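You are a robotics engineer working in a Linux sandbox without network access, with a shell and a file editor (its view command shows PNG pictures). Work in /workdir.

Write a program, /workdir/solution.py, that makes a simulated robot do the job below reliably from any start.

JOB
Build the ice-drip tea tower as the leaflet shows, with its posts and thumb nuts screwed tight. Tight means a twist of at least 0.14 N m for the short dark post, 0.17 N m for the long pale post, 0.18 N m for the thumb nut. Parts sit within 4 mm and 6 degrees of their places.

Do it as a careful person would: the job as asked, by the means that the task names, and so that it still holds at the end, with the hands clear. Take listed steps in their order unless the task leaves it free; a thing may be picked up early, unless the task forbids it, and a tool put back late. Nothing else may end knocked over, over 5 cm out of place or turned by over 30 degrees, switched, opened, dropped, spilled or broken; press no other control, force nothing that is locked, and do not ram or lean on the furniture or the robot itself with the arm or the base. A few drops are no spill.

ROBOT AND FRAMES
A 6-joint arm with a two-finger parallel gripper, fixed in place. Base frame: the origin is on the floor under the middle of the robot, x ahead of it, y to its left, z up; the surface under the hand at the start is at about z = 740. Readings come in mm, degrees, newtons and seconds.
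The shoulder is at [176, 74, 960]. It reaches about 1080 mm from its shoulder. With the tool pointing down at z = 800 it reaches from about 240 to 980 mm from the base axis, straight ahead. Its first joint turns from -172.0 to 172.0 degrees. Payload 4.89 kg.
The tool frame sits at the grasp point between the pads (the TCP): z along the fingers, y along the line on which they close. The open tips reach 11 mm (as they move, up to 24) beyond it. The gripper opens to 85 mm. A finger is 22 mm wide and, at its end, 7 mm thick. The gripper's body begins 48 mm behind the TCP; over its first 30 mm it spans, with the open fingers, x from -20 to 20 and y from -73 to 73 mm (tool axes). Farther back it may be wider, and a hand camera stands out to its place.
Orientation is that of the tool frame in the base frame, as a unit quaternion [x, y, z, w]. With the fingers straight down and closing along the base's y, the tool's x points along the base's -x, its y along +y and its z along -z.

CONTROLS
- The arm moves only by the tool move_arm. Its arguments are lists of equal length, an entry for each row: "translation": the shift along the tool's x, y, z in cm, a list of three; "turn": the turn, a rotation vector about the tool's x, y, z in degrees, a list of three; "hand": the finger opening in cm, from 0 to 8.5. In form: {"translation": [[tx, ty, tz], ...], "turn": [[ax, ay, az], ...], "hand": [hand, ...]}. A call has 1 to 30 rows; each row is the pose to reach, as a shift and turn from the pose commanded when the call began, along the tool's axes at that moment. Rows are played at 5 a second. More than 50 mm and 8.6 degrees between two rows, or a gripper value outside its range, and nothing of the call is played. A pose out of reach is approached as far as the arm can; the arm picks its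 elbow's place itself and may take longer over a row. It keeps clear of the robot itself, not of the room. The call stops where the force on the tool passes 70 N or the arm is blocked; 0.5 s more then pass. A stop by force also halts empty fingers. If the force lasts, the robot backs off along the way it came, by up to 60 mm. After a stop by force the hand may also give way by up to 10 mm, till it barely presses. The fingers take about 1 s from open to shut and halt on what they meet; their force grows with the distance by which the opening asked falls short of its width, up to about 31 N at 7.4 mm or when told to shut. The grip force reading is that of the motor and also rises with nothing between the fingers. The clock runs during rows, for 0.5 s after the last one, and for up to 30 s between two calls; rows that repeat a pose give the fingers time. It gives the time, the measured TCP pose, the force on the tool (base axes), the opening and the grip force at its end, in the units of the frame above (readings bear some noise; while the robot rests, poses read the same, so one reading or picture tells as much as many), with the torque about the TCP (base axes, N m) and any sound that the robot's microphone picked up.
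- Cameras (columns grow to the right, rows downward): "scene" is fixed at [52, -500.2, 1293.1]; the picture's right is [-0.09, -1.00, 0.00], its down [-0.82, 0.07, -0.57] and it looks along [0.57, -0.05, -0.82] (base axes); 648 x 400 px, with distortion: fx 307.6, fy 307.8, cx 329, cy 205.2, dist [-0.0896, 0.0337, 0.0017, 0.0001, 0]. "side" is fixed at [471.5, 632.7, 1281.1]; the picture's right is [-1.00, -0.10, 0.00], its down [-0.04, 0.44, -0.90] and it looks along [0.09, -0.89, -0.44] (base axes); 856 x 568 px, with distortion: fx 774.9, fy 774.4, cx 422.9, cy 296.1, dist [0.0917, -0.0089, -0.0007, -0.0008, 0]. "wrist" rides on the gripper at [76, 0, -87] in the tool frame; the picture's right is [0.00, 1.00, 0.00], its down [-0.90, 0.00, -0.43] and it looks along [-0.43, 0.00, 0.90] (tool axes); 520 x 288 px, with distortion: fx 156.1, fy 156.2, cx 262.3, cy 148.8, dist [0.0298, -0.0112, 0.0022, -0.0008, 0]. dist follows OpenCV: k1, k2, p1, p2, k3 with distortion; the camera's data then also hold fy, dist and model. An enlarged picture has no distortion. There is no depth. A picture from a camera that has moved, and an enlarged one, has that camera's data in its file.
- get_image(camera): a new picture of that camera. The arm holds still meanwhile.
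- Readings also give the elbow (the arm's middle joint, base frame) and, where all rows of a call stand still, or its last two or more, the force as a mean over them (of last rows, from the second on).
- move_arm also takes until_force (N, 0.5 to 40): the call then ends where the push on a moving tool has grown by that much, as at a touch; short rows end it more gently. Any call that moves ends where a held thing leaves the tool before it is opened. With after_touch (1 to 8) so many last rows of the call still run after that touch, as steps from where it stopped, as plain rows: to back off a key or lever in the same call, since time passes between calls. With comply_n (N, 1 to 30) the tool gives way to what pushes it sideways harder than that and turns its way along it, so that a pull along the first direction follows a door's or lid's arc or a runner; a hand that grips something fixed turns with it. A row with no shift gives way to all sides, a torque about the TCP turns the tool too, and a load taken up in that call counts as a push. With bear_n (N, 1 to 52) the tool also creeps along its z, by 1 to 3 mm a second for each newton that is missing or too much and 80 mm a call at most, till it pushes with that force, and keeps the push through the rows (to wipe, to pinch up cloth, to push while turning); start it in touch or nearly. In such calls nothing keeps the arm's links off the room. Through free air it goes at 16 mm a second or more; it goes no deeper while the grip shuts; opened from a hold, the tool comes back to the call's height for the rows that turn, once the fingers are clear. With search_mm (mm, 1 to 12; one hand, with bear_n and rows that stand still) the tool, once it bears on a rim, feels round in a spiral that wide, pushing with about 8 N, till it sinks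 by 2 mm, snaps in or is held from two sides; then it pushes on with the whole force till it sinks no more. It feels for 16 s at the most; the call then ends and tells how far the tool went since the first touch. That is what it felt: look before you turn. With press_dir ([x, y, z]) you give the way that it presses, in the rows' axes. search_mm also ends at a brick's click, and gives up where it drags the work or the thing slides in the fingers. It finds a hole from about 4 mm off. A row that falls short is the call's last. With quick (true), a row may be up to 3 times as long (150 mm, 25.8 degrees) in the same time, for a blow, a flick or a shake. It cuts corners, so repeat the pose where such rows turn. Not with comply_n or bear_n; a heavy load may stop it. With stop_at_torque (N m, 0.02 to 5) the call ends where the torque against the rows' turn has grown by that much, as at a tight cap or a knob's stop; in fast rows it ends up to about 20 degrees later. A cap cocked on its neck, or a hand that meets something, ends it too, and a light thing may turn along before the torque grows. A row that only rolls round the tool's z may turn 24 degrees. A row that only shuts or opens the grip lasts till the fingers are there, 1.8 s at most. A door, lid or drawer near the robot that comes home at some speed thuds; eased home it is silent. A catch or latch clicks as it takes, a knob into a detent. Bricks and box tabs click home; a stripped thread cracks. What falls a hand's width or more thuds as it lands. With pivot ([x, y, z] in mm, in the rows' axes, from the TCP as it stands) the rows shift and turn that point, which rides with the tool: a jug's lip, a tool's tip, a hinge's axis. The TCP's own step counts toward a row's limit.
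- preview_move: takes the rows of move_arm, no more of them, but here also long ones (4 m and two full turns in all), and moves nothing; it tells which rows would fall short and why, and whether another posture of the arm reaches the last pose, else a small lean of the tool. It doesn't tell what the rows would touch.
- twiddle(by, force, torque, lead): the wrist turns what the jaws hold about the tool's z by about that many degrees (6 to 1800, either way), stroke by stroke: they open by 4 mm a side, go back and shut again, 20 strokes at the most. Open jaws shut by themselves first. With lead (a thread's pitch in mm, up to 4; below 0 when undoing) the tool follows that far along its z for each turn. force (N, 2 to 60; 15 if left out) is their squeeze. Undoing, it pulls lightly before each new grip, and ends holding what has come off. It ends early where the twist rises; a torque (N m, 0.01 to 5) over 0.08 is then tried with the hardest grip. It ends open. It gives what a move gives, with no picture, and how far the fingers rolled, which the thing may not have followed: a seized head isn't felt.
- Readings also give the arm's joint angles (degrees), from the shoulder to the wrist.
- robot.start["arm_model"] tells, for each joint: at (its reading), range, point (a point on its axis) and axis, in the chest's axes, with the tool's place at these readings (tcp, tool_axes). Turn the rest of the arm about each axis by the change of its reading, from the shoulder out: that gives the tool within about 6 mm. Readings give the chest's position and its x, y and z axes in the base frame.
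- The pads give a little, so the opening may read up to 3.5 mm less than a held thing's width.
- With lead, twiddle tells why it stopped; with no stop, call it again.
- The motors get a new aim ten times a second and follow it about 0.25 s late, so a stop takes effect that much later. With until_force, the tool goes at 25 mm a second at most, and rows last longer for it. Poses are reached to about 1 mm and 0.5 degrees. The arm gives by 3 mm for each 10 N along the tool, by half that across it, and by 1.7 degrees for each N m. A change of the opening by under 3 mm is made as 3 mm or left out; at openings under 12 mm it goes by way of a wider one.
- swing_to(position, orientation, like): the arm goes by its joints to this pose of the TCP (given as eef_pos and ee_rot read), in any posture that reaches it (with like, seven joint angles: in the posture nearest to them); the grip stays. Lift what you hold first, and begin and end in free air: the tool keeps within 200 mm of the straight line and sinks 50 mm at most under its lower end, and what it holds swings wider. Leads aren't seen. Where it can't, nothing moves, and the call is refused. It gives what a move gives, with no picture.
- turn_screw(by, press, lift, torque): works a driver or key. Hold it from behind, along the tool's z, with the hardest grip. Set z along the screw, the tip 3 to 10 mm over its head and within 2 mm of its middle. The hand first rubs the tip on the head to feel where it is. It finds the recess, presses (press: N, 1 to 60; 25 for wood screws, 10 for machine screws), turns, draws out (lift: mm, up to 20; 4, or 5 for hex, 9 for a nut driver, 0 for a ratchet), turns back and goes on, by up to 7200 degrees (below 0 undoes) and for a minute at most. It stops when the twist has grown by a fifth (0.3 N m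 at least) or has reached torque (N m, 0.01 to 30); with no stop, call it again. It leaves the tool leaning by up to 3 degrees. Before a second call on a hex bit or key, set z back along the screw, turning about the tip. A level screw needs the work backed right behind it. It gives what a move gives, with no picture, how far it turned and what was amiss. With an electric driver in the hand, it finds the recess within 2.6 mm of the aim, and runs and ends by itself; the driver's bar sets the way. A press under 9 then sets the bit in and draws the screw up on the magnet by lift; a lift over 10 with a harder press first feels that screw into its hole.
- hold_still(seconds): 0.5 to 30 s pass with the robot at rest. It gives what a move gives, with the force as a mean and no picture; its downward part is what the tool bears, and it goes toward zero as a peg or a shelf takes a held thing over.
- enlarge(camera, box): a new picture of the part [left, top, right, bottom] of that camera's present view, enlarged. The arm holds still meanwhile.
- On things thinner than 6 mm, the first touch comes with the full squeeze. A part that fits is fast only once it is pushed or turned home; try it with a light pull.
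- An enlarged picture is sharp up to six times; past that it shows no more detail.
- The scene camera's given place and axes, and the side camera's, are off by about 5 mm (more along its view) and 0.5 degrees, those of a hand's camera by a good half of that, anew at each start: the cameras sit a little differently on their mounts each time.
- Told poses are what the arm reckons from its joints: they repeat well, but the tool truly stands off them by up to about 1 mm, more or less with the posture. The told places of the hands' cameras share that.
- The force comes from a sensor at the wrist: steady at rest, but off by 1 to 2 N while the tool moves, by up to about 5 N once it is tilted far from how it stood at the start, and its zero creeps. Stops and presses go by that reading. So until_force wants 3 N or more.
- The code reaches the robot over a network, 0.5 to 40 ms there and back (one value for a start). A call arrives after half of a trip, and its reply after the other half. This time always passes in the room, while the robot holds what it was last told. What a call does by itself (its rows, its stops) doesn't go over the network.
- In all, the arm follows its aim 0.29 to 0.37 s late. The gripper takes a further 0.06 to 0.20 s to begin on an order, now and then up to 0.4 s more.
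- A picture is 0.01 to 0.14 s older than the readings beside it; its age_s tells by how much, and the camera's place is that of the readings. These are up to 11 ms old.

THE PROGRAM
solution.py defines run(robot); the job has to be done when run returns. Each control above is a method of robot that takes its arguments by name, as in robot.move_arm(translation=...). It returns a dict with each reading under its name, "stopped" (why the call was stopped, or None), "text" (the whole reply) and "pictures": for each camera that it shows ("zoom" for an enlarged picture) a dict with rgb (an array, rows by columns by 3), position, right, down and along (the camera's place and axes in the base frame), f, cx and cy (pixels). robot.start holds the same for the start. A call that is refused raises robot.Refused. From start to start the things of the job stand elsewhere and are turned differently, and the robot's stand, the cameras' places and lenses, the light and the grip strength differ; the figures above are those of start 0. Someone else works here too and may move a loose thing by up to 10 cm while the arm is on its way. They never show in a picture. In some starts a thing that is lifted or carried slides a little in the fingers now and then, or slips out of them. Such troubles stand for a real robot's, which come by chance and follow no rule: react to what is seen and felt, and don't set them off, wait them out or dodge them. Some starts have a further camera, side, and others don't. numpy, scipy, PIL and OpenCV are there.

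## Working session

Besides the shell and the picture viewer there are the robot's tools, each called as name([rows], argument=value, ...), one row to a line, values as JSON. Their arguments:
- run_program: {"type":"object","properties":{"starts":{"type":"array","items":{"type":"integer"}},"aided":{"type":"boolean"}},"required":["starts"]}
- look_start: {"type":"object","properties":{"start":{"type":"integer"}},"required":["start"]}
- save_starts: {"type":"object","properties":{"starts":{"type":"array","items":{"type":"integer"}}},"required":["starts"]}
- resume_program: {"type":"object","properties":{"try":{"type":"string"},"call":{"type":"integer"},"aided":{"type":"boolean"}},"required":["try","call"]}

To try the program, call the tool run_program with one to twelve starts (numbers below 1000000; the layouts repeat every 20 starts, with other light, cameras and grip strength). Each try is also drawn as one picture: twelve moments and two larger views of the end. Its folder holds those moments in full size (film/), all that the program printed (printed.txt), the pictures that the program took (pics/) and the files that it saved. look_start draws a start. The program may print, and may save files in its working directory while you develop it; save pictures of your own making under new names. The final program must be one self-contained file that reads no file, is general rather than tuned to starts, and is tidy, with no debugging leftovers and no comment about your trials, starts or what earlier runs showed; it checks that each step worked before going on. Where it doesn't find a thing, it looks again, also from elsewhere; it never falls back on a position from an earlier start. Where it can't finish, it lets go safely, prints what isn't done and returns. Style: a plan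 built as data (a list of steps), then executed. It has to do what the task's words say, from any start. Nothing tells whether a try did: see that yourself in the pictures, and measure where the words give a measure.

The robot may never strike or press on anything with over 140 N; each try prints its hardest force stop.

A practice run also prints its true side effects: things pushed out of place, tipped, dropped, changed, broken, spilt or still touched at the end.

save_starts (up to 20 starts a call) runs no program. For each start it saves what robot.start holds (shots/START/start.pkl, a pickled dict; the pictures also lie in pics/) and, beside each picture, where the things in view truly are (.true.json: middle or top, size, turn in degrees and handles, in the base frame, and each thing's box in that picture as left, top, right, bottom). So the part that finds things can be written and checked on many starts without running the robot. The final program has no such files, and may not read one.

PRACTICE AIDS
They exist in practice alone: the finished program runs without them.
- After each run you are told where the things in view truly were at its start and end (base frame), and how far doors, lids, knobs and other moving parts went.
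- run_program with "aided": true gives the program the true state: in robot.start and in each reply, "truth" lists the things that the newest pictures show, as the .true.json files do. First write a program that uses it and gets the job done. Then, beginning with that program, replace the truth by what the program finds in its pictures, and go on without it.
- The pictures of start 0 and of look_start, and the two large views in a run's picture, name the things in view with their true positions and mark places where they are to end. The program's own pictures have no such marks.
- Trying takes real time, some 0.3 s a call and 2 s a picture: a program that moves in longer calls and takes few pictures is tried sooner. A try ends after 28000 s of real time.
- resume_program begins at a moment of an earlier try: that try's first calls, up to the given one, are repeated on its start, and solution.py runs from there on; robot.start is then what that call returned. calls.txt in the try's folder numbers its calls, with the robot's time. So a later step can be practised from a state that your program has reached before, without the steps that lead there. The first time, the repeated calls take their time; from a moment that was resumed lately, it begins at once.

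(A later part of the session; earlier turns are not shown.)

```bash
cd /workdir && cat src/d_view.py src/f_room.py src/g_eyes.py
```

```text
# ----------------------------------------------------------------------------
# Pictures, and fitting shapes to their edges
# ----------------------------------------------------------------------------

class View:
    """One picture with its camera. `mount` corrects the told camera pose, `covers` are solids in the way."""

    def __init__(self, picture, mount, covers=()):
        axes = Rotation.from_matrix(np.column_stack([picture[k] for k in ('right', 'down', 'along')]))
        self.told = pose(picture['position'], axes.as_matrix())
        self.mount, self.covers = mount, list(covers)
        self.f, self.centre = picture['f'], np.array([picture['cx'], picture['cy']])
        self.dist = picture.get('dist')
        self.rgb = cv2.GaussianBlur(picture['rgb'].astype(np.float32), (0, 0), 0.8)
        self.size = np.array(self.rgb.shape[1::-1])
        self.fields = {}

    @property
    def pose(self):
        return self.told @ self.mount

    @property
    def eye(self):
        return self.pose[:3, 3]

    def project(self, points, camera=None):
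        local = apply(inverse(self.pose if camera is None else camera), points)
        flat = np.clip(local[..., :2] / np.maximum(local[..., 2:], 1e-3), -3, 3)
        if self.dist is not None:
            square = (flat ** 2).sum(-1, keepdims=True)
            flat = flat * (1 + self.dist[0] * square + self.dist[1] * square ** 2)
        return flat * self.f + self.centre

    def inside(self, pixels, margin=2.0):
        return np.all((pixels >= margin) & (pixels <= self.size - 1 - margin), -1)

    def scale(self, point):
        """Pixels to a millimetre at this point."""
        return self.f / max(apply(inverse(self.pose), point)[2], 30.0)

    @staticmethod
    def sample(image, pixels):
        pixels = np.ascontiguousarray(pixels, np.float32)
        return cv2.remap(image, pixels, None, cv2.INTER_LINEAR, borderMode=cv2.BORDER_REPLICATE)

    def outline(self, shape, place, covers=()):
        """The shape's visible edge points, their pixels and the edges' normals in the picture."""
        points, tangents = shape.edges(place, self.eye, self.covers + list(covers))
        pixels = self.project(points)
        along = self.project(points + tangents * 0.1) - pixels + 1e-9
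        return points, pixels, unit(along[:, ::-1] * [1, -1])

    def claimed(self, things, kind):
        """The pixels that known things take up, save for those that a part of this kind may stand in front of."""
        mask = np.zeros(self.rgb.shape[:2], np.uint8)
        for thing in things:
            if thing.kind.colour == kind.colour or kind.colour in ('grey', 'print') or thing.name == 'leaflet':
                if apply(inverse(self.pose), thing.corners)[:, 2].min() > 20:
                    cv2.fillConvexPoly(mask, cv2.convexHull(self.project(thing.corners).round().astype(np.int32)), 1)
        return cv2.dilate(mask, np.ones((7, 7), np.uint8)) > 0

    def field(self, blur):
        """Edge strength and doubled edge direction, as a vector of length up to one per pixel."""
        blur = 2 ** (round(2 * np.log2(max(blur, 0.5))) / 2)
        if blur not in self.fields:
            logs = np.log(self.rgb + 14)
            dx, dy = (cv2.Sobel(logs, -1, i, 1 - i, scale=1 / 8) for i in (1, 0))
            vector = np.dstack([(dx * dx - dy * dy).mean(2), (2 * dx * dy).mean(2)])
            vector /= (dx * dx + dy * dy).mean(2, keepdims=True) + 0.02 ** 2
            self.fields[blur] = cv2.GaussianBlur(vector, (0, 0), blur) * np.hypot(1, blur / 1.6)
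        return self.fields[blur]

    def match(self, pixels, normals, reach):
        """How far along each normal the likeliest edge lies, and how clear it is (0 to 1)."""
        steps = np.arange(-np.ceil(reach) - 1.5, np.ceil(reach) + 1.6, 0.5)
        side = normals[:, ::-1] * [1, -1]
        line = pixels[:, None] + steps[:, None] * normals[:, None]
        profile = sum(self.sample(self.rgb, line + s * side[:, None]) for s in (-1.2, 0, 1.2)) / 3
        slope = np.linalg.norm(profile[:, 2:] - profile[:, :-2], axis=2)
        contrast = slope[:, 1:-1] / (np.linalg.norm(profile[:, 2:-2], axis=2) + 24)
        before, middle, after = slope[:, :-2], slope[:, 1:-1], slope[:, 2:]
        clear = np.where((middle >= before) & (middle > after), contrast ** 2 / (contrast ** 2 + 0.02 ** 2), 0)
        offsets = steps[2:-2] + 0.25 * (after - before) / np.maximum(2 * middle - before - after, 1e-6)
        best = (clear * np.exp(-0.7 * (steps[2:-2] / reach) ** 2)).argmax(1)
        rows = np.arange(len(pixels))
        return np.clip(offsets[rows, best], -reach - 1, reach + 1), clear[rows, best]


def nudged(place, frame, change):
    """The place after a small shift and turn, both given in the axes of `frame` and about its origin."""
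    return frame @ pose(change[:3], turn(change[3:])) @ inverse(frame) @ place


def edge_pairs(view, shape, place, reach, covers=()):
    """Model points, the pixels of the edges found near them, the normals there, and weights."""
    points, pixels, normals = view.outline(shape, place, covers)
    keep = view.inside(pixels, 3)
    points, pixels, normals = points[keep], pixels[keep], normals[keep]
    if len(points) < 4:
        return None
    offsets, clear = view.match(pixels, normals, max(1.5, reach * view.scale(points.mean(0))))
    return points, pixels + offsets[:, None] * normals, normals, clear


def misfit(view, pairs, move=None, camera=None):
    points, found, normals, _ = pairs
    return ((view.project(points if move is None else apply(move, points), camera) - found) * normals).sum(1)


def robust_step(residuals, weights, count, slack, spread, pull=None):
    """The change of `count` numbers that best lowers the residuals, outliers aside."""
    start = residuals(np.zeros(count))
    slopes = np.column_stack([(residuals(0.05 * e) - start) / 0.05 for e in np.eye(count)])
    change, pull = np.zeros(count), np.zeros(count) if pull is None else pull
    stiffness = 1 / np.asarray(slack, float) ** 2
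    for width in (2 * spread, spread, spread):
        trust = weights / (1 + ((start + slopes @ change) / width) ** 2) ** 2
        change = np.linalg.solve(slopes.T @ (trust[:, None] * slopes) + np.diag(stiffness),
                                 -slopes.T @ (trust * start) - stiffness * pull)
    return change


REACHES = (3.0, 2.0, 1.2, 0.8, 0.6)


def refine(shape, place, views, slack, frame=None, covers=(), reaches=REACHES):
    """The place of the shape, fitted to the pictures.

    `slack` tells how freely it may shift and turn in `frame` (0: not at all), by default about its middle.
    """
    frame = pose(apply(place, Z * shape.height / 2)) if frame is None else frame
    free = np.flatnonzero(slack)
    total = np.zeros(len(free))

    def move(change):
        full = np.zeros(6)
        full[free] = change
        return nudged(np.eye(4), frame, full)

    for reach in reaches:
        found = [(v, pairs) for v in views if (pairs := edge_pairs(v, shape, place, reach, covers)) is not None]
        if not found:
            break

        def residuals(change):
            return np.concatenate([misfit(v, pairs, move(change)) for v, pairs in found])

        width = max(0.8, 0.6 * reach * max(v.scale(frame[:3, 3]) for v, _ in found))
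        change = robust_step(residuals, np.concatenate([pairs[3] for _, pairs in found]), len(free),
                             np.asarray(slack)[free], width, total)
        total += change
        place = move(change) @ place
    return place


def support(shape, place, views, covers=()):
    """The share of the shape's visible edges that the pictures bear out, and how many points that rests on."""
    hits = []
    for view in views:
        points, pixels, normals = view.outline(shape, place, covers)
        keep = view.inside(pixels, 3)
        if keep.sum() >= 4:
            width = max(1.2, 0.5 * view.scale(place[:3, 3]))
            offsets, clear = view.match(pixels[keep], normals[keep], width)
            doubled = np.c_[normals[:, 0] ** 2 - normals[:, 1] ** 2, 2 * normals[:, 0] * normals[:, 1]][keep]
            vector = view.sample(view.field(0.5), (pixels[keep] + offsets[:, None] * normals[keep])[None])[0]
            aligned = np.clip((unit(vector + 1e-9) * doubled).sum(1), 0, 1) ** 2
            hits.append(clear * aligned * np.exp(-0.5 * (offsets / width) ** 2))
    hits = np.concatenate(hits) if hits else np.zeros(0)
    return (float(hits.mean()) if len(hits) else 0.0), len(hits)


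def calibrate(mount, shape, place, views, seeming):
    """Corrects the hand camera's mount in place, on a thing that rests on the table. Returns the thing's place.

    `seeming` tells for each picture where the thing appears to be with the mount as it is.
    """
    for reach, spread in ((2, 20), (4, 3), (3, 2.4), (2, 1.6), (1.5, 1.2), (1, 0.9), (0.7, 0.9), (0.7, 0.9)):
        found = [(v, pairs, place @ inverse(own)) for v, own in zip(views, seeming)
                 if (pairs := edge_pairs(v, shape, own, reach)) is not None]

        def move(change):
            return nudged(np.eye(4), pose(place[:3, 3]), [change[6], change[7], 0, 0, 0, change[8]])

        def residuals(change):
            camera = mount @ pose(change[:3], turn(change[3:6]))
            return np.concatenate([misfit(v, pairs, move(change) @ back, v.told @ camera) for v, pairs, back in found])

        change = robust_step(residuals, np.concatenate([pairs[3] for _, pairs, _ in found]), 9,
                             np.repeat([1.5, 0.2, 5.0], 3), spread,
                             np.r_[mount[:3, 3], turn_vector(mount), np.zeros(3)])
        place = move(change) @ place
        mount[:] = mount @ pose(change[:3], turn(change[3:6]))
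        seeming = [place] * len(views)
    return place


# ----------------------------------------------------------------------------
# The hand's bulk, and keeping it clear of things
# ----------------------------------------------------------------------------

TRAVEL_LEVEL = TABLE + 128      # above every loose part, wherever it may have been put
UNDERSIDE = np.array([-Z] + [unit(heading(a + 50 * drop) - Z * drop) for a in range(0, 360, 36) for drop in (0, 0.6, 1.7)])


def tip_reach(opening):
    """How far the finger tips reach beyond the TCP."""
    return 24.0 - 57.15 * (0.9947 - np.sqrt(1 - (opening / 114.3 - 0.103) ** 2))


def box_points(low, high, spacing=10.0):
    lines = [np.linspace(a, b, 2 + int(abs(b - a) / spacing)) for a, b in zip(low, high)]
    points = np.stack(np.meshgrid(*lines), -1).reshape(-1, 3)
    return points[np.any(np.isclose(points, low) | np.isclose(points, high), axis=1)]


def finger_boxes(opening):
    """The pad and the link behind it of one finger, as pairs of opposite corners in the tool frame."""
    half, tip = opening / 2, tip_reach(opening)
    return [((-11, half, tip - 38), (11, half + 8, tip)), ((-14, half + 2, tip - 62), (14, half + 30, tip - 36))]


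@functools.lru_cache(maxsize=None)
def hand_points(opening):
    """Points on the pads, and on the rest of the hand with its camera, in the tool frame."""
    pad, link = (box_points(*box) for box in finger_boxes(opening))
    span = 66 + opening / 12
    knuckle = box_points((-20, opening / 2 + 8, -48), (20, span, -32))
    side = np.vstack([link, knuckle])
    body = [side, side * [1, -1, 1], box_points((-20, -span, -95), (20, span, -48), 12),
            box_points((-52, -16, -115), (-30, 16, -77), 12), box_points((60, -22, -115), (100, 22, -75), 12),
            box_points((38, -8, -125), (66, 8, -95), 12)]
    body += [np.c_[polygon(42, 16), np.full(16, z)] for z in range(-200, -80, 22)]
    return np.vstack([pad, pad * [1, -1, 1]]), np.vstack(body)


def hand_solids(tool, opening):
    """The parts of the hand that stand in its camera's way."""
    knuckle = (-20, opening * 0.3 + 6, -75), (20, opening / 2 + 44, tip_reach(opening) - 54)
    solids = [prism_planes(rectangle(60, 146), -110, -62) @ inverse(tool)]
    for low, high in finger_boxes(opening) + [knuckle]:
        corners = rectangle(high[0] - low[0], high[1] - low[1]) + [0, (low[1] + high[1]) / 2]
        solids += [prism_planes(side * corners, low[2], high[2]) @ inverse(tool) for side in (1, -1)]
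    return solids


def needed_rise(points, things, sideways, above):
    """How far the points must rise to keep these margins from the things and the table."""
    need = TABLE + above - points[:, 2].min()
    for thing in things:
        bound = np.hypot(thing.shape.radius, thing.shape.height / 2) + max(sideways, above) * 1.5
        near = points[np.hypot(*(points - thing.middle)[:, :2].T) < bound]
        for planes in thing.solids if len(near) else ():
            slope = np.where(np.abs(planes[:, 2]) < 1e-6, 1e-6, planes[:, 2])
            grown = planes[:, 3] - sideways * np.hypot(planes[:, 0], planes[:, 1]) - above * np.abs(slope)
            crossing = -(near @ planes[:, :3].T + grown) / slope
            top, bottom = crossing[:, slope > 0].min(1), crossing[:, slope < 0].max(1)
            need = max(need, top[top > bottom].max(initial=-np.inf))
    return need


class Room:
    """The things as last seen, and the room that they leave for the arm."""

    def __init__(self, kin):
        self.kin = kin
        self.things = []
        self.pedestal = Thing(Kind('pedestal', 'slate', 1, 360, (0,)), pose([32, -82, TABLE]))

    def named(self, name):
        return [thing for thing in self.things if thing.name == name]

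    def apart_from(self, *some):
        return [thing for thing in self.things if thing not in some]

    def arm_points(self, tool):
        """Points on the underside of the forearm and the wrist, or None where the pose is out of reach."""
        joints = self.kin.solve(tool, 1.0)
        if joints is None:
            return None
        elbow, first, second, third = self.kin.forward(joints)[1]
        forearm = [np.linspace(elbow, first, 14)[3:], first - 25 * unit(second - first)]
        wrist = [np.linspace(a - 25 * unit(b - a), b, 6) for a, b in ((first, second), (second, third))]
        wrist += [third - 25 * tool[:3, 2], third + 25 * tool[:3, 2]]
        return np.vstack([(np.vstack(centres)[:, None] + radius * UNDERSIDE).reshape(-1, 3)
                          for centres, radius in ((forearm, 62), (wrist, 50))])

    def fits(self, tool, opening, margin, part=None, carried=False):
        """Whether the hand can come straight down to this pose at the part, keeping a margin from all else."""
        pads, body = (apply(tool, points) for points in hand_points(round(opening)))
        others, arm = self.apart_from(part) + [self.pedestal], self.arm_points(tool)
        return (arm is not None and needed_rise(pads, others, min(margin, 8), 0.5) <= 0
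                and needed_rise(body, others, margin, max(margin, 6)) <= 0
                and needed_rise(arm, others, margin + 10, margin + 8) <= 0
                and (carried or part is None or needed_rise(body, [part], 2, 2) <= 0))

    def travel_rise(self, tool, opening, part=None, hold=None, margin=18.0):
        """How far this pose lies under the height at which the hand and its load may travel."""
        points = np.vstack(hand_points(round(opening)))
        if part is not None:
            points = np.vstack([points, apply(hold, np.vstack([part.shape.corners, part.shape.samples[::3, 0]]))])
        points, arm = apply(tool, points), self.arm_points(tool)
        if arm is not None:
            points = np.vstack([points, arm])
        return max(needed_rise(points, self.apart_from(part), margin, margin), TRAVEL_LEVEL - points[:, 2].min())


# ----------------------------------------------------------------------------
# The hand camera
# ----------------------------------------------------------------------------

class Camera:
    """Takes enlarged pictures with the hand camera, and keeps its calibration."""

    def __init__(self, robot, arm):
        self.robot, self.arm = robot, arm
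        self.mount = np.eye(4)
        self.whole = View(robot.start['pictures']['wrist'], self.mount)
        self.on_tool = inverse(arm.tool) @ self.whole.told
        self.bias = np.zeros(3)

    def take(self, box):
        view = View(self.robot.enlarge(camera='wrist', box=box)['pictures']['zoom'], self.mount,
                    hand_solids(self.arm.tool, self.arm.opening))
        view.tool = self.arm.tool
        view.told[:3, 3] -= self.bias
        return view

    def frame(self, points, margin):
        """A picture that shows these points with a margin around them."""
        camera = self.arm.tool @ self.on_tool
        around = np.vstack([np.eye(3), -np.eye(3)]) * margin
        pixels = self.whole.project((np.reshape(points, (-1, 1, 3)) + around).reshape(-1, 3), camera)
        size = self.whole.size
        low, high = np.clip(pixels.min(0), 0, size), np.clip(pixels.max(0), 0, size)
        span = np.round(size * np.clip(((high - low) / size).max(), 1 / 6, 1))
        corner = np.clip(np.round((low + high - span) / 2), 0, size - span)
        return self.take([int(v) for v in (*corner, *(corner + span))])

    def agree_with_arm(self, views):
        """Removes the fixed offset between the camera's told places and the tool's."""
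        rows = np.vstack([np.hstack([view.tool[:3, :3], np.eye(3)[:, :2]]) for view in views])
        offsets = np.concatenate([view.told[:3, 3] - view.tool[:3, 3] for view in views])
        found = np.linalg.lstsq(rows, offsets, rcond=None)[0]
        self.on_tool[:3, 3], bias = found[:3], np.append(found[3:], 0.0)
        self.bias += bias
        for view in views:
            view.told[:3, 3] -= bias

    def footprint(self, tool, box, places):
        """Which of these places a picture of the box would show from this tool pose."""
        pixels = self.whole.project(places, tool @ self.on_tool)
        return np.all((pixels > np.add(box[:2], 14)) & (pixels < np.subtract(box[2:], 14)), -1)
```

```bash
cd /workdir && cat src/e_find.py
```

```text
# ----------------------------------------------------------------------------
# Finding things
# ----------------------------------------------------------------------------

CELL = 4.0
GRID = np.stack([*np.meshgrid(np.arange(-1100, 1400, CELL), np.arange(-1300, 1300, CELL), indexing='ij')], -1)
GRID = np.dstack([GRID, np.full(GRID.shape[:2], TABLE)])


def chroma(rgb):
    logs = np.log(rgb + 6.0)
    return np.stack([logs[..., 0] - logs[..., 1], logs[..., 2] - logs[..., 1]], -1)


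def table_chroma(rgb):
    """The chroma of the table: a grey that many of the brighter pixels share, less yellow than floor and walls."""
    values = chroma(rgb[rgb[..., 1] > 45])
    counts, *sides = np.histogram2d(*values.T, bins=(40, 32), range=[[-0.2, 0.2], [-0.3, 0.02]])
    counts = ndimage.gaussian_filter(counts, 1.5) * np.exp(sides[1][1:] / 0.06)
    grey = np.array([side[i] + 0.005 for side, i in zip(sides, np.unravel_index(counts.argmax(), counts.shape))])
    for _ in range(2):
        grey = np.median(values[np.linalg.norm(values - grey, axis=1) < 0.06], axis=0)
    return grey


def largest_patch(mask):
    labels, count = ndimage.label(mask)
    return labels == 1 + np.bincount(labels.ravel(), minlength=2)[1:].argmax()


def table_votes(view, grey):
    """For each cell of the grid: above zero where the picture shows bare table, below where it shows other things."""
    pixels = view.project(GRID)
    rgb = view.sample(view.rgb, pixels)
    bare = (np.linalg.norm(chroma(rgb) - grey, axis=-1) < 0.09) & (rgb[..., 1] > 35)
    return view.inside(pixels) * np.where(bare, 1, -0.6)


def table_top(votes):
    """The cells that the table's top covers, as far as it has been seen."""
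    bare = largest_patch(ndimage.binary_opening(votes > 0, iterations=5))
    top = np.zeros(bare.shape, np.uint8)
    if bare.any():
        cv2.fillConvexPoly(top, cv2.convexHull(np.argwhere(bare)[:, ::-1].astype(np.int32)), 1)
    return top > 0


def ramp(values, zero, one):
    return np.clip((values - zero) / (one - zero), 0, 1)


# How well a pixel suits a colour, from its red and blue (both against the table's) and its brightness.
COLOURS = {
    'red': lambda r, b, light: ramp(r, 0.45, 0.7) * ramp(b + 0.6 * r, -0.05, 0.15),
    'blue': lambda r, b, light: ramp(b, 0.07, 0.2),
    'glass': lambda r, b, light: ramp(r, -0.025, -0.07) * ramp(b, 0.2, 0.1),
    'brown': lambda r, b, light: ramp(r, 0.12, 0.24) * ramp(b + 1.5 * r, -0.08, 0.05) * ramp(b + 0.45 * r, 0.2, 0.05),
    'pale': lambda r, b, light: ramp(r, 0.07, 0.13) * ramp(b + 1.2 * r, 0.05, -0.03) * ramp(b, -0.9, -0.65),
    'brass': lambda r, b, light: ramp(b + 2.2 * np.maximum(r, 0), -0.03, -0.2) * ramp(b, -0.15, -0.3),
    'grey': lambda r, b, light: ramp(np.abs(r - 0.05), 0.13, 0.08) * ramp(np.abs(b + 0.05), 0.2, 0.12),
    'slate': lambda r, b, light: ramp(np.abs(r - 0.04), 0.14, 0.08) * ramp(np.abs(b), 0.2, 0.12) * ramp(light, 1.1, 0.5),
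    'print': lambda r, b, light: ramp(np.abs(r - 0.07), 0.09, 0.04) * ramp(np.abs(b + 0.07), 0.2, 0.12),
    'black': lambda r, b, light: ramp(light, 0.55, 0.3) * ramp(r, 0.45, 0.3),
}


class Kind:
    """What the parts of one name share: colour, number, the turn after which they look the same, ways to rest."""

    def __init__(self, name, colour, count, symmetry, tilts, rare_tilts=(), shape=None):
        self.name, self.colour, self.count, self.symmetry = name, colour, count, symmetry
        self.tilts, self.rare_tilts = tilts, rare_tilts
        self.shape = shape or SHAPES[name]


KINDS = {kind.name: kind for kind in (
    Kind('base', 'slate', 1, 180, (0,)),
    Kind('rack', 'pale', 1, 360, (0,)),
    Kind('shelf', 'brown', 2, 180, (0,)),
    Kind('leaflet', 'print', 1, 360, (60,)),
    Kind('ring', 'red', 2, 0, (0,), (180, 54)),
    Kind('plate', 'blue', 1, 0, (0,), (180, 90)),
    Kind('dark post', 'brown', 2, 60, (90,), (0,)),
    Kind('lid', 'brown', 1, 0, (0,), (180, 90)),
    Kind('pale post', 'pale', 2, 60, (0,), (90,)),
    Kind('nut', 'brass', 2, 0, (0,), (180, 90)),
    Kind('beaker', 'glass', 1, 0, (0,), (90, 180)),
    Kind('ice funnel', 'glass', 1, 0, (0, 90), (51, 180)),
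    Kind('basket', 'grey', 1, 0, (0,), (78, 180)),
    Kind('leaf funnel', 'grey', 1, 0, (0, 90, 57), (180,)),
    Kind('needle', 'black', 1, 0, (0,), (85,)),
)}
SURE = 0.6      # a score above which no better candidate is sought
RAISED = {'shelf': 12.0, 'needle': 5.0}     # by the slats and by the rack's floor


class Thing:
    def __init__(self, kind, place, score=1.0):
        self.kind, self.name, self.shape = kind, kind.name, kind.shape
        self.place, self.score = place, score

    @property
    def middle(self):
        return apply(self.place, Z * self.shape.height / 2)

    @property
    def tilt(self):
        return angle_between(self.place[:3, 2], Z)

    @property
    def fallen(self):
        return self.tilt > 20

    @property
    def lying(self):
        return self.fallen and self.tilt < 160

    @property
    def corners(self):
        return apply(self.place, self.shape.corners)

    @property
    def solids(self):
        return self.shape.placed(self.place)


def best_find(things):
    return max(things, key=lambda thing: thing.score)


def solids_near(things, point):
    return [solid for thing in things if flat_distance(thing.middle, point) < 120 + thing.shape.radius
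            for solid in thing.solids]


def clearance(points, solids):
    """How far each point lies outside the nearest of the convex solids (a little less near corners)."""
    result = np.full(points.shape[:-1], np.inf)
    for planes in solids:
        result = np.minimum(result, (points @ planes[:, :3].T + planes[:, 3]).max(-1))
    return result


def resting(kind, spot, yaw, tilt, floor=TABLE):
    """The place of a part that rests on the floor with its middle over the spot."""
    rotation = turn(Z * yaw) @ turn(Y * tilt)
    middle = rotation[:, 2] * kind.shape.height / 2
    lowest = (kind.shape.corners @ rotation[2]).min()
    return pose([spot[0] - middle[0], spot[1] - middle[1], floor - lowest], rotation)


class Finder:
    """Looks for parts in pictures: colour proposes spots, edges settle the place."""

    def __init__(self, grey, table):
        self.grey = grey
        self.cells = table
        self.box = ndimage.find_objects(table.astype(int))[0]

    def on_table(self, points):
        cells = np.clip(((points - GRID[0, 0])[..., :2] / CELL).round().astype(int), 0, np.array(GRID.shape[:2]) - 1)
        return self.cells[cells[..., 0], cells[..., 1]]

    def tint(self, view, colour):
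        """How well each pixel of the view suits the colour."""
        if 'shades' not in view.fields:
            shades = chroma(view.rgb) - self.grey
            bare = (np.linalg.norm(shades, axis=2) < 0.06) & (view.rgb[..., 1] > 35)
            level = 100.0
            if bare.mean() > 0.15:
                shades, level = shades - np.median(shades[bare], axis=0), np.percentile(view.rgb[bare, 1], 65)
            view.fields['shades'] = shades[..., 0], shades[..., 1], view.rgb[..., 1] / level
        if colour not in view.fields:
            values = COLOURS[colour](*view.fields['shades']).astype(np.float32)
            if colour == 'print':
                busy = cv2.GaussianBlur(np.linalg.norm(view.field(0.5), axis=2), (0, 0), 8)
                values = np.minimum(1, 1.5 * cv2.GaussianBlur(values, (0, 0), 4)) * ramp(busy, 0.15, 0.35)
            view.fields[colour] = values.astype(np.float32)
        return view.fields[colour]

    def spots(self, kind, height, views, others, area=None):
        """Spots that are worth a closer search, the likeliest first."""
        places = GRID[self.box] + Z * height
        free = self.cells[self.box].copy()
        if area is not None:
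            free &= np.linalg.norm((places - area[0])[..., :2], axis=-1) < area[1]
        points = places[free]
        total, seen = np.zeros((2, len(points)))
        for view in views:
            pixels = view.project(points)
            values = self.tint(view, kind.colour) * ~view.claimed(others, kind)
            if kind.colour == 'grey':
                values = values * np.linalg.norm(view.field(0.5), axis=2) ** 2
            inside = view.inside(pixels)
            behind = view.eye + (points[inside] - view.eye) * (view.eye[2] - TABLE) / (view.eye[2] - TABLE - height)
            weight = np.where(self.on_table(behind), 1.0, 0.15)
            total[inside] += weight * values[tuple(pixels[inside].round().astype(int).T[::-1])]
            seen += inside
        likely = np.zeros(free.shape)
        likely[free] = total / (seen + 0.3)
        size = min(kind.shape.radius, 50.0) * 0.6 / CELL
        likely = ndimage.gaussian_filter(likely, size) - 0.7 * ndimage.gaussian_filter(likely, 4 * size)
        peaks = (likely == ndimage.maximum_filter(likely, int(3 * size) | 1)) & free & (likely > 0.02)
        return places[peaks][np.argsort(-likely[peaks])]

    @staticmethod
    def best_views(point, views, count=4):
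        def framing(view):
            pixel = view.project(point)
            return min(40.0, np.minimum(pixel, view.size - pixel).min() / view.scale(point)) + view.scale(point)
        return [v for v in sorted(views, key=framing, reverse=True)[:count] if framing(v) > 0]

    def sweep(self, kind, place, views, radius, step, covers=(), plane=(X, Y)):
        """The best shift of the place in the plane within the radius, and its merit."""
        line = np.arange(-radius, radius + 0.1, step)
        shifts = np.array([[x, y] for x in line for y in line if x * x + y * y <= 1.2 * radius ** 2]) @ plane
        edge, edges, tint, tints = np.zeros((4, len(shifts)))
        for view in views:
            points, _, normals = view.outline(kind.shape, place, covers)
            if len(points) > 3:
                some = slice(None, None, 1 + len(points) // 90)
                doubled = np.c_[normals[:, 0] ** 2 - normals[:, 1] ** 2, 2 * normals[:, 0] * normals[:, 1]][some]
                pixels = view.project(points[some] + shifts[:, None])
                field = view.field(0.45 * step * view.scale(place[:3, 3]))
                edge += ((view.sample(field, pixels) * doubled).sum(2) * view.inside(pixels)).sum(1)
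                edges += view.inside(pixels).sum(1)
            points = kind.shape.surface(place, view.eye, view.covers + list(covers))
            if len(points):
                pixels = view.project(points + shifts[:, None])
                tint += (view.sample(self.tint(view, kind.colour), pixels) * view.inside(pixels)).sum(1)
                tints += view.inside(pixels).sum(1)
        merit = edge / (edges + 15) + 0.4 * tint / (tints + 3)
        return shifted(place, shifts[merit.argmax()]), merit.max()

    def judge(self, kind, place, views, covers=()):
        """From 0 to 1: how well edges and colour bear out a part at this place."""
        share, count = support(kind.shape, place, views, covers)
        tints = [np.zeros(0)]
        for view in views:
            pixels = view.project(kind.shape.surface(place, view.eye, view.covers + list(covers)))
            if view.inside(pixels).any():
                tints.append(view.sample(self.tint(view, kind.colour), pixels[view.inside(pixels)][None])[0])
        tints = np.concatenate(tints)
        colour = (tints.sum() + 0.5) / (len(tints) + 1)
        bare, covered = (sum(len(kind.shape.edges(place, view.eye, solids)[0]) for view in views[:2])
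                         for solids in ((), covers))
        return share * min(1.0, count / max(0.3 * bare, 0.5 * covered, 12)) * float(ramp(colour, 0.05, 0.5))

    def settle(self, kind, place, views, others):
        """A part refined from a place that is right to a few millimetres, still resting as it does."""
        covers = solids_near(others, place[:3, 3])
        round_ = kind.symmetry == 0 and abs(place[2, 2]) > 0.99
        lean = 0.4 * (kind.name == 'needle')
        slack = [8, 8, 0, lean, lean, 0 if round_ else 8]
        coarse = (9.0, 6.0, 4.0) if kind.shape.radius > 200 else ()
        place = refine(kind.shape, place, views, slack, covers=covers, reaches=coarse + REACHES)
        return Thing(kind, place, self.judge(kind, place, views, covers))

    def seek(self, kind, place, views, others, radius):
        """The like, from a place that may be off by as much as the radius."""
        swept = self.sweep(kind, place, views, radius, radius / 9, solids_near(others, place[:3, 3]))[0]
        return best_find(self.settle(kind, start, views, others) for start in (place, swept))

    def search(self, kind, spot, tilt, floor, views, others, keen=False):
        """The part that best explains the pictures near the spot, with this tilt. A keen search is narrow but fine."""
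        size = kind.shape.radius
        radius, step, stride = ((170, 14, 6) if size > 200 else (45, 5, 6) if size > 60 else
                                (12, 1.5, 10) if keen else (24, 4, 12))
        period = kind.symmetry if tilt % 180 == 0 else 360
        yaws = np.arange(0, max(period, 1), stride)
        if kind.name == 'leaflet':
            yaws = bearing(-spot) + np.arange(-60, 61, stride)
        views = self.best_views(np.array([*spot[:2], floor + 20]), views)
        coloured = kind.shape.skin[:, 0].mean(0)
        places = [resting(kind, spot, yaw, tilt, floor) for yaw in yaws]
        places = [shifted(place, (spot - apply(place, coloured)) * [1, 1, 0]) for place in places]
        tried = sorted((self.sweep(kind, place, views[:3], radius, step) for place in places), key=lambda fit: -fit[1])
        found = [self.settle(kind, self.sweep(kind, place, views, step, step / 2)[0], views, others)
                 for place, _ in tried[:10 if keen else 3]]
        best = best_find(found)
        if 60 < tilt < 120 or kind.name == 'rack':
            reversed_ = nudged(best.place, pose(apply(best.place, coloured)), [0, 0, 0, 0, 0, 180])
            best = best_find([best, self.settle(kind, self.sweep(kind, reversed_, views, 12, 2)[0], views, others)])
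        if 0.25 < best.score < SURE and size <= 60 and not keen:
            best = best_find([best, self.search(kind, apply(best.place, coloured), tilt, floor, views, others, True)])
        return best

    def candidates(self, kind, tilts, views, others, area=None, floor=None, limit=4, enough=1):
        """Places where a part of this kind may be, the best first."""
        found = []
        for tilt in tilts:
            level = TABLE + RAISED.get(kind.name, 0) * (tilt == 0) if floor is None else floor
            place = resting(kind, (0, 0), 0, tilt, level)
            height = min(np.percentile(apply(place, kind.shape.skin[:, 0])[:, 2], 70), level + 90) - TABLE
            for spot in self.spots(kind, height, views, others, area)[:limit]:
                sure = [t for t in found if t.score > SURE]
                if len(sure) < enough and not any(flat_distance(t.middle, spot) < 25 for t in sure):
                    thing = self.search(kind, spot, tilt, level, views, others)
                    if not any(overlap(thing, other) for other in others + sure):
                        found.append(thing)
        return sorted(found, key=lambda thing: -thing.score)

    def inventory(self, views, things, kinds, least):
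        """Adds to the things what the pictures show of these kinds. Returns the doubtful candidates."""
        doubtful = []
        for kind in kinds:
            while lacking := kind.count - sum(t.kind is kind for t in things):
                found = self.candidates(kind, kind.tilts, views, things, enough=lacking)
                if not found or found[0].score < least:
                    found += self.candidates(kind, kind.rare_tilts, views, things, limit=3)
                    doubtful += sorted(found, key=lambda thing: -thing.score)[:lacking + 2]
                    break
                for thing in found[:lacking]:
                    if thing.score >= least and not any(overlap(thing, other) for other in things):
                        things.append(thing)
        return doubtful

    def propped(self, thing, views, others):
        """The thing with its height and tilt left free, where that explains the pictures clearly better."""
        kind, covers = thing.kind, solids_near(others, thing.middle)
        step = min(15.0, 500 / max(kind.shape.radius, kind.shape.height / 2))
        best, bar = thing, thing.score + 0.06
        for tip in [np.zeros(3)] + [size * step * heading(a) for size in (1, 2) for a in range(0, 360, 60)]:
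            place = nudged(thing.place, pose(thing.middle), [0, 0, 0, *tip])
            place = shifted(place, Z * (thing.corners[:, 2].min() - apply(place, kind.shape.corners)[:, 2].min()))
            place = self.sweep(kind, place, views, 12, 2, covers)[0]
            place = refine(kind.shape, place, views, [6, 6, 6, 8, 8, 8], covers=covers, reaches=(4.0,) + REACHES)
            fit = Thing(kind, place, self.judge(kind, place, views, covers))
            if fit.score > bar and fit.corners[:, 2].min() > TABLE - 3 and not any(overlap(fit, t) for t in others):
                best, bar = fit, fit.score
        return best

    def likeliest(self, found, views, others):
        """The best of these finds at each of a few spots, the best first. One that is upside down counts less."""
        def ranked(things):
            return sorted(things, key=lambda thing: 0.05 * (thing.tilt > 150) - thing.score)

        found, chosen = ranked(found), []
        found = found[:1 if found and found[0].score > SURE else 4]
        for thing in ranked(self.propped(thing, views, others) for thing in found):
            if thing.score > 0.18 and all(flat_distance(thing.middle, other.middle) > 30 for other in chosen):
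                chosen.append(thing)
        return chosen

    @staticmethod
    def floors(kind, others, spot, radius):
        """The heights at which a part may rest near the spot, each with the thing that bears it there, if any."""
        levels = [(level, None) for level in sorted({TABLE, TABLE + RAISED.get(kind.name, 0)})]
        return levels + [(other.corners[:, 2].max() - 10 * (other.name == 'base'), other) for other in others
                         if other.name in ('base', 'rack', 'shelf') and flat_distance(other.middle, spot) < 100 + radius]

    def locate(self, kind, views, others, area, guesses=()):
        """The likeliest places of a part that may have come to rest anyhow in the area (a spot and a radius)."""
        found = [self.settle(kind, place, views, others) for place in guesses]
        for floor, under in self.floors(kind, others, *area):
            if not any(thing.score > SURE for thing in found):
                things = self.candidates(kind, kind.tilts + kind.rare_tilts, views, others, area, floor)
                found += [thing for thing in things
                          if under is None or clearance(np.append(thing.middle[:2], floor - 1), under.solids) < 0]
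        return self.likeliest(found, views, others)

    def scrutinize(self, doubt, views, others):
        """The like, for a part that is about where this doubtful find is."""
        kind, spot = doubt.kind, apply(doubt.place, doubt.shape.skin[:, 0]).mean(0)
        found = [self.search(kind, spot, tilt, doubt.corners[:, 2].min(), views, others, keen=True)
                 for tilt in kind.tilts + kind.rare_tilts]
        found = [thing for thing in found if not any(overlap(thing, other) for other in others)]
        return self.likeliest(found + [self.settle(kind, doubt.place, views, others)], views, others)


def overlap(a, b):
    """Whether two things cannot both be where they are thought to be."""
    if {a.name, b.name} == {'needle', 'rack'}:
        return False
    return any(clearance(apply(p.place, np.vstack([p.shape.skin[:, 0], Z * p.shape.height * 0.7])), q.solids).min() < -2.5
               for p, q in ((a, b), (b, a)))
```

```bash
cd /workdir && cat src/h_work.py
```

```text
# ----------------------------------------------------------------------------
# Getting about and looking
# ----------------------------------------------------------------------------

class Trouble(Exception):
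    """A move or a check that did not turn out as it should."""


SURVEY_BOX = [110, 0, 414, 168]
SURVEY_LEVEL = TABLE + 330


class Scout:
    """Moves the hand about above the things and keeps track of where they are."""

    def __init__(self, robot):
        self.robot = robot
        self.arm = Arm(robot)
        self.kin = self.arm.kin
        self.camera = Camera(robot, self.arm)
        self.room = Room(self.kin)
        self.finder = None
        self.held = self.hold = None        # the part in the fingers, and its pose in the tool frame
        self.snags = []                     # hand poses that could not be reached

    def azimuth(self, point):
        return bearing(point - self.kin.origin)

    def lifted(self, tool, opening, part=None, hold=None):
        return shifted(tool, Z * max(0.0, self.room.travel_rise(tool, opening, part, hold)))

    def route(self, target, opening):
        """Poses that lead up, over everything and down to the target, if need be nearer to the robot; or None."""
        load = max(opening, self.arm.opening), self.held, self.hold
        first, last = self.lifted(self.arm.aim, *load), self.lifted(target, *load)
        facing = self.azimuth(first[:3, 3] / 2 + last[:3, 3] / 2)
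        home = pose(self.kin.origin * [1, 1, 0] + heading(facing) * 480 + Z * SURVEY_LEVEL, hand_axes(facing))
        for corners in ([first, last], [first, home, last]):
            level = [first] + [tool for a, b in zip(corners, corners[1:]) for tool in self.arm.arc(a, b)]
            heights = np.array([self.lifted(tool, *load)[2, 3] for tool in level])
            heights[1:-1] = ndimage.maximum_filter1d(heights, 3)[1:-1]
            heights = np.minimum(np.maximum.accumulate(heights), np.maximum.accumulate(heights[::-1])[::-1])
            stops = [self.arm.aim] + [shifted(t, Z * (z - t[2, 3])) for t, z in zip(level, heights)] + [target]
            if all(self.kin.solve(tool, -1.0) is not None for tool in stops[1:]):
                return [tool for a, b in zip(stops, stops[1:]) if not np.allclose(a, b, atol=0.02)
                        for tool in self.arm.line(a, b, 48.0, 8.4)]
        return None

    def go(self, poses, opening=None):
        """Plays a move that should meet nothing."""
        if stop := self.arm.follow(poses, opening):
            if self.held is None or self.arm.gripping:
                self.snags.append(poses[-1])
            raise Trouble(f'the arm was stopped ({stop})')

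    def snagged(self, tool):
        """Whether the way down to a pose like this one was barred before."""
        return any(flat_distance(snag[:, 3], tool[:, 3]) < 30 and np.linalg.norm(turn_vector(inverse(snag) @ tool)) < 10
                   for snag in self.snags)

    def move(self, target, step=45.0, opening=None):
        self.go(self.arm.line(self.arm.aim, target, step), opening)

    def travel(self, target, opening=None):
        """Takes the hand to the target; an empty one is set to the opening on the way."""
        poses = self.route(target, self.arm.opening if opening is None else opening)
        if poses is None:
            self.snags.append(target)
            raise Trouble('no way leads there')
        self.go(poses + [target], opening)

    def rise(self):
        self.move(self.lifted(self.arm.aim, self.arm.opening, self.held, self.hold), 25)

    def viewpoint(self, point, height, turned, slant):
        """A hand pose from which the camera looks down on the point, its side turned by about this angle, or None."""
        facing = self.azimuth(point)
        for side, lean, extra in itertools.product((0, -90, 180), (0, 15, 30), (0, 30, -30)):
            axes = turn(lean * heading(facing + side - 90)) @ hand_axes(facing + turned + extra, -slant)
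            tool = self.lifted(pose(point - axes[:, 2] * height, axes), 85)
            if (self.kin.solve(tool) is not None and self.room.fits(tool, 85, 12) and not self.snagged(tool)
                    and self.route(tool, 85) is not None):
                return tool
        return None

    def close_views(self, point, turns, height=170.0, radius=105.0, slant=0.0):
        """Pictures of all within the radius of the point, from several sides."""
        views = []
        for turned in turns:
            if (tool := self.viewpoint(point, height, turned, slant)) is not None:
                self.travel(tool)
                views.append(self.camera.frame(point, radius))
        return views

    def scan_table(self):
        """Pictures from high up that together show the table twice over, as far as the arm could reach."""
        self.move(shifted(self.arm.aim, Z * max(0, SURVEY_LEVEL - self.arm.aim[2, 3])), opening=85)
        places = GRID[::4, ::4]
        radius = np.linalg.norm((places - self.kin.origin)[..., :2], axis=-1)
        pool = [self.lifted(pose(self.kin.origin * [1, 1, 0] + heading(a) * r + Z * SURVEY_LEVEL, hand_axes(a, lean)), 85)
                for r, lean, stride in ((400, 0, 20), (590, 0, 15), (760, 14, 12)) for a in range(-140, 100, stride)]
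        pool = [(tool, self.camera.footprint(tool, SURVEY_BOX, places)) for tool in pool
                if self.kin.solve(tool) is not None and not self.snagged(tool)]
        views, seen = [], np.zeros(radius.shape)
        grey, under = table_chroma(self.camera.whole.rgb), (GRID - self.robot.start['eef_pos'])[..., :2]
        votes = table_votes(self.camera.whole, grey) * 0.2 * (np.linalg.norm(under, axis=-1) < 400)
        while len(views) < 24:
            top = table_top(votes)[::4, ::4]
            wanted = np.where(top, ramp(seen, 2, 0), 0.3 * (seen == 0) * ndimage.binary_dilation(top, iterations=8))
            wanted = wanted * (radius > 270) * (radius < 1040)
            gains = np.array([wanted[shown].sum() for _, shown in pool])
            if gains.max() < 22:
                break
            way = np.array([flat_distance(tool[:3, 3], self.arm.aim[:3, 3]) for tool, _ in pool])
            tool, shown = pool.pop(int((gains / (way + 250) ** 2 * (gains >= 22)).argmax()))
            if self.route(tool, 85) is not None:
                self.travel(tool)
                views.append(self.camera.take(SURVEY_BOX))
                seen += shown
                votes += table_votes(views[-1], grey)
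        if not views:
            raise Trouble('the table is not to be seen')
        grey = table_chroma(np.vstack([view.rgb for view in views]))
        self.finder = Finder(grey, table_top(sum(table_votes(view, grey) for view in views)))
        return views

    def survey(self):
        """Finds the base, calibrates the camera on it, and then finds everything else. Returns the base."""
        self.room.things.clear()
        self.camera.mount[:] = np.eye(4)
        views = self.scan_table()
        self.finder.inventory(views, self.room.things, [KINDS['base'], KINDS['leaflet']], 0.3)
        if not self.room.named('base'):
            raise Trouble('the base is not to be seen')
        base = self.room.named('base')[0]
        close = self.close_views(base.middle, (-120, -30, 60, 140))
        self.camera.agree_with_arm(views + close)
        showing = self.finder.best_views(base.middle, views) + close
        seeming = [self.finder.seek(base.kind, base.place, [view], [], 27).place for view in showing]
        base.place = calibrate(self.camera.mount, base.shape, base.place, showing, seeming)
        if support(base.shape, base.place, close)[0] < 0.6:
            raise Trouble('the pictures of the base do not agree')
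        self.take_stock(views + close, KINDS.values())
        return base

    def take_stock(self, views, kinds):
        """Adds the missing things of these kinds, looking closer wherever the pictures leave a doubt."""
        for doubt in self.finder.inventory(views, self.room.things, kinds, 0.45):
            known = len(self.room.named(doubt.name)) == doubt.kind.count
            if not known and doubt.name != 'leaflet' and not any(overlap(doubt, thing) for thing in self.room.things):
                self.look_for(doubt.kind, doubt.middle, [doubt.place], 100)

    def look_for(self, kind, spot, guesses, radius):
        """Looks for a missing part around the spot, closer where in doubt. Adds it to the things, if it is there."""
        views, found = self.close_views(spot, (-50, 50), 130 + 0.6 * radius, radius), []
        for find in self.finder.locate(kind, views, self.room.things, (spot, radius), guesses):
            if find.score > SURE:
                found.append(find)
            elif not any(part.score > SURE for part in found):
                views = self.close_views(find.middle, (-110, 0, 110), 150, 50 + kind.shape.radius, 15)
                found += self.finder.scrutinize(find, views, self.room.things)[:1]
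        found = [part for part in found if part.score > (0.33 if kind.colour == 'glass' else 0.42)]
        if found:
            self.room.things.append(best_find(found))
        return bool(found)

    def find_again(self, part, guesses=()):
        """Looks for a part that is not where it was: nearby first, then all over the table."""
        self.rise()
        self.room.things.remove(part)
        if not self.look_for(part.kind, part.middle, [part.place, *guesses], 170):
            self.take_stock(self.scan_table(), [part.kind])
```

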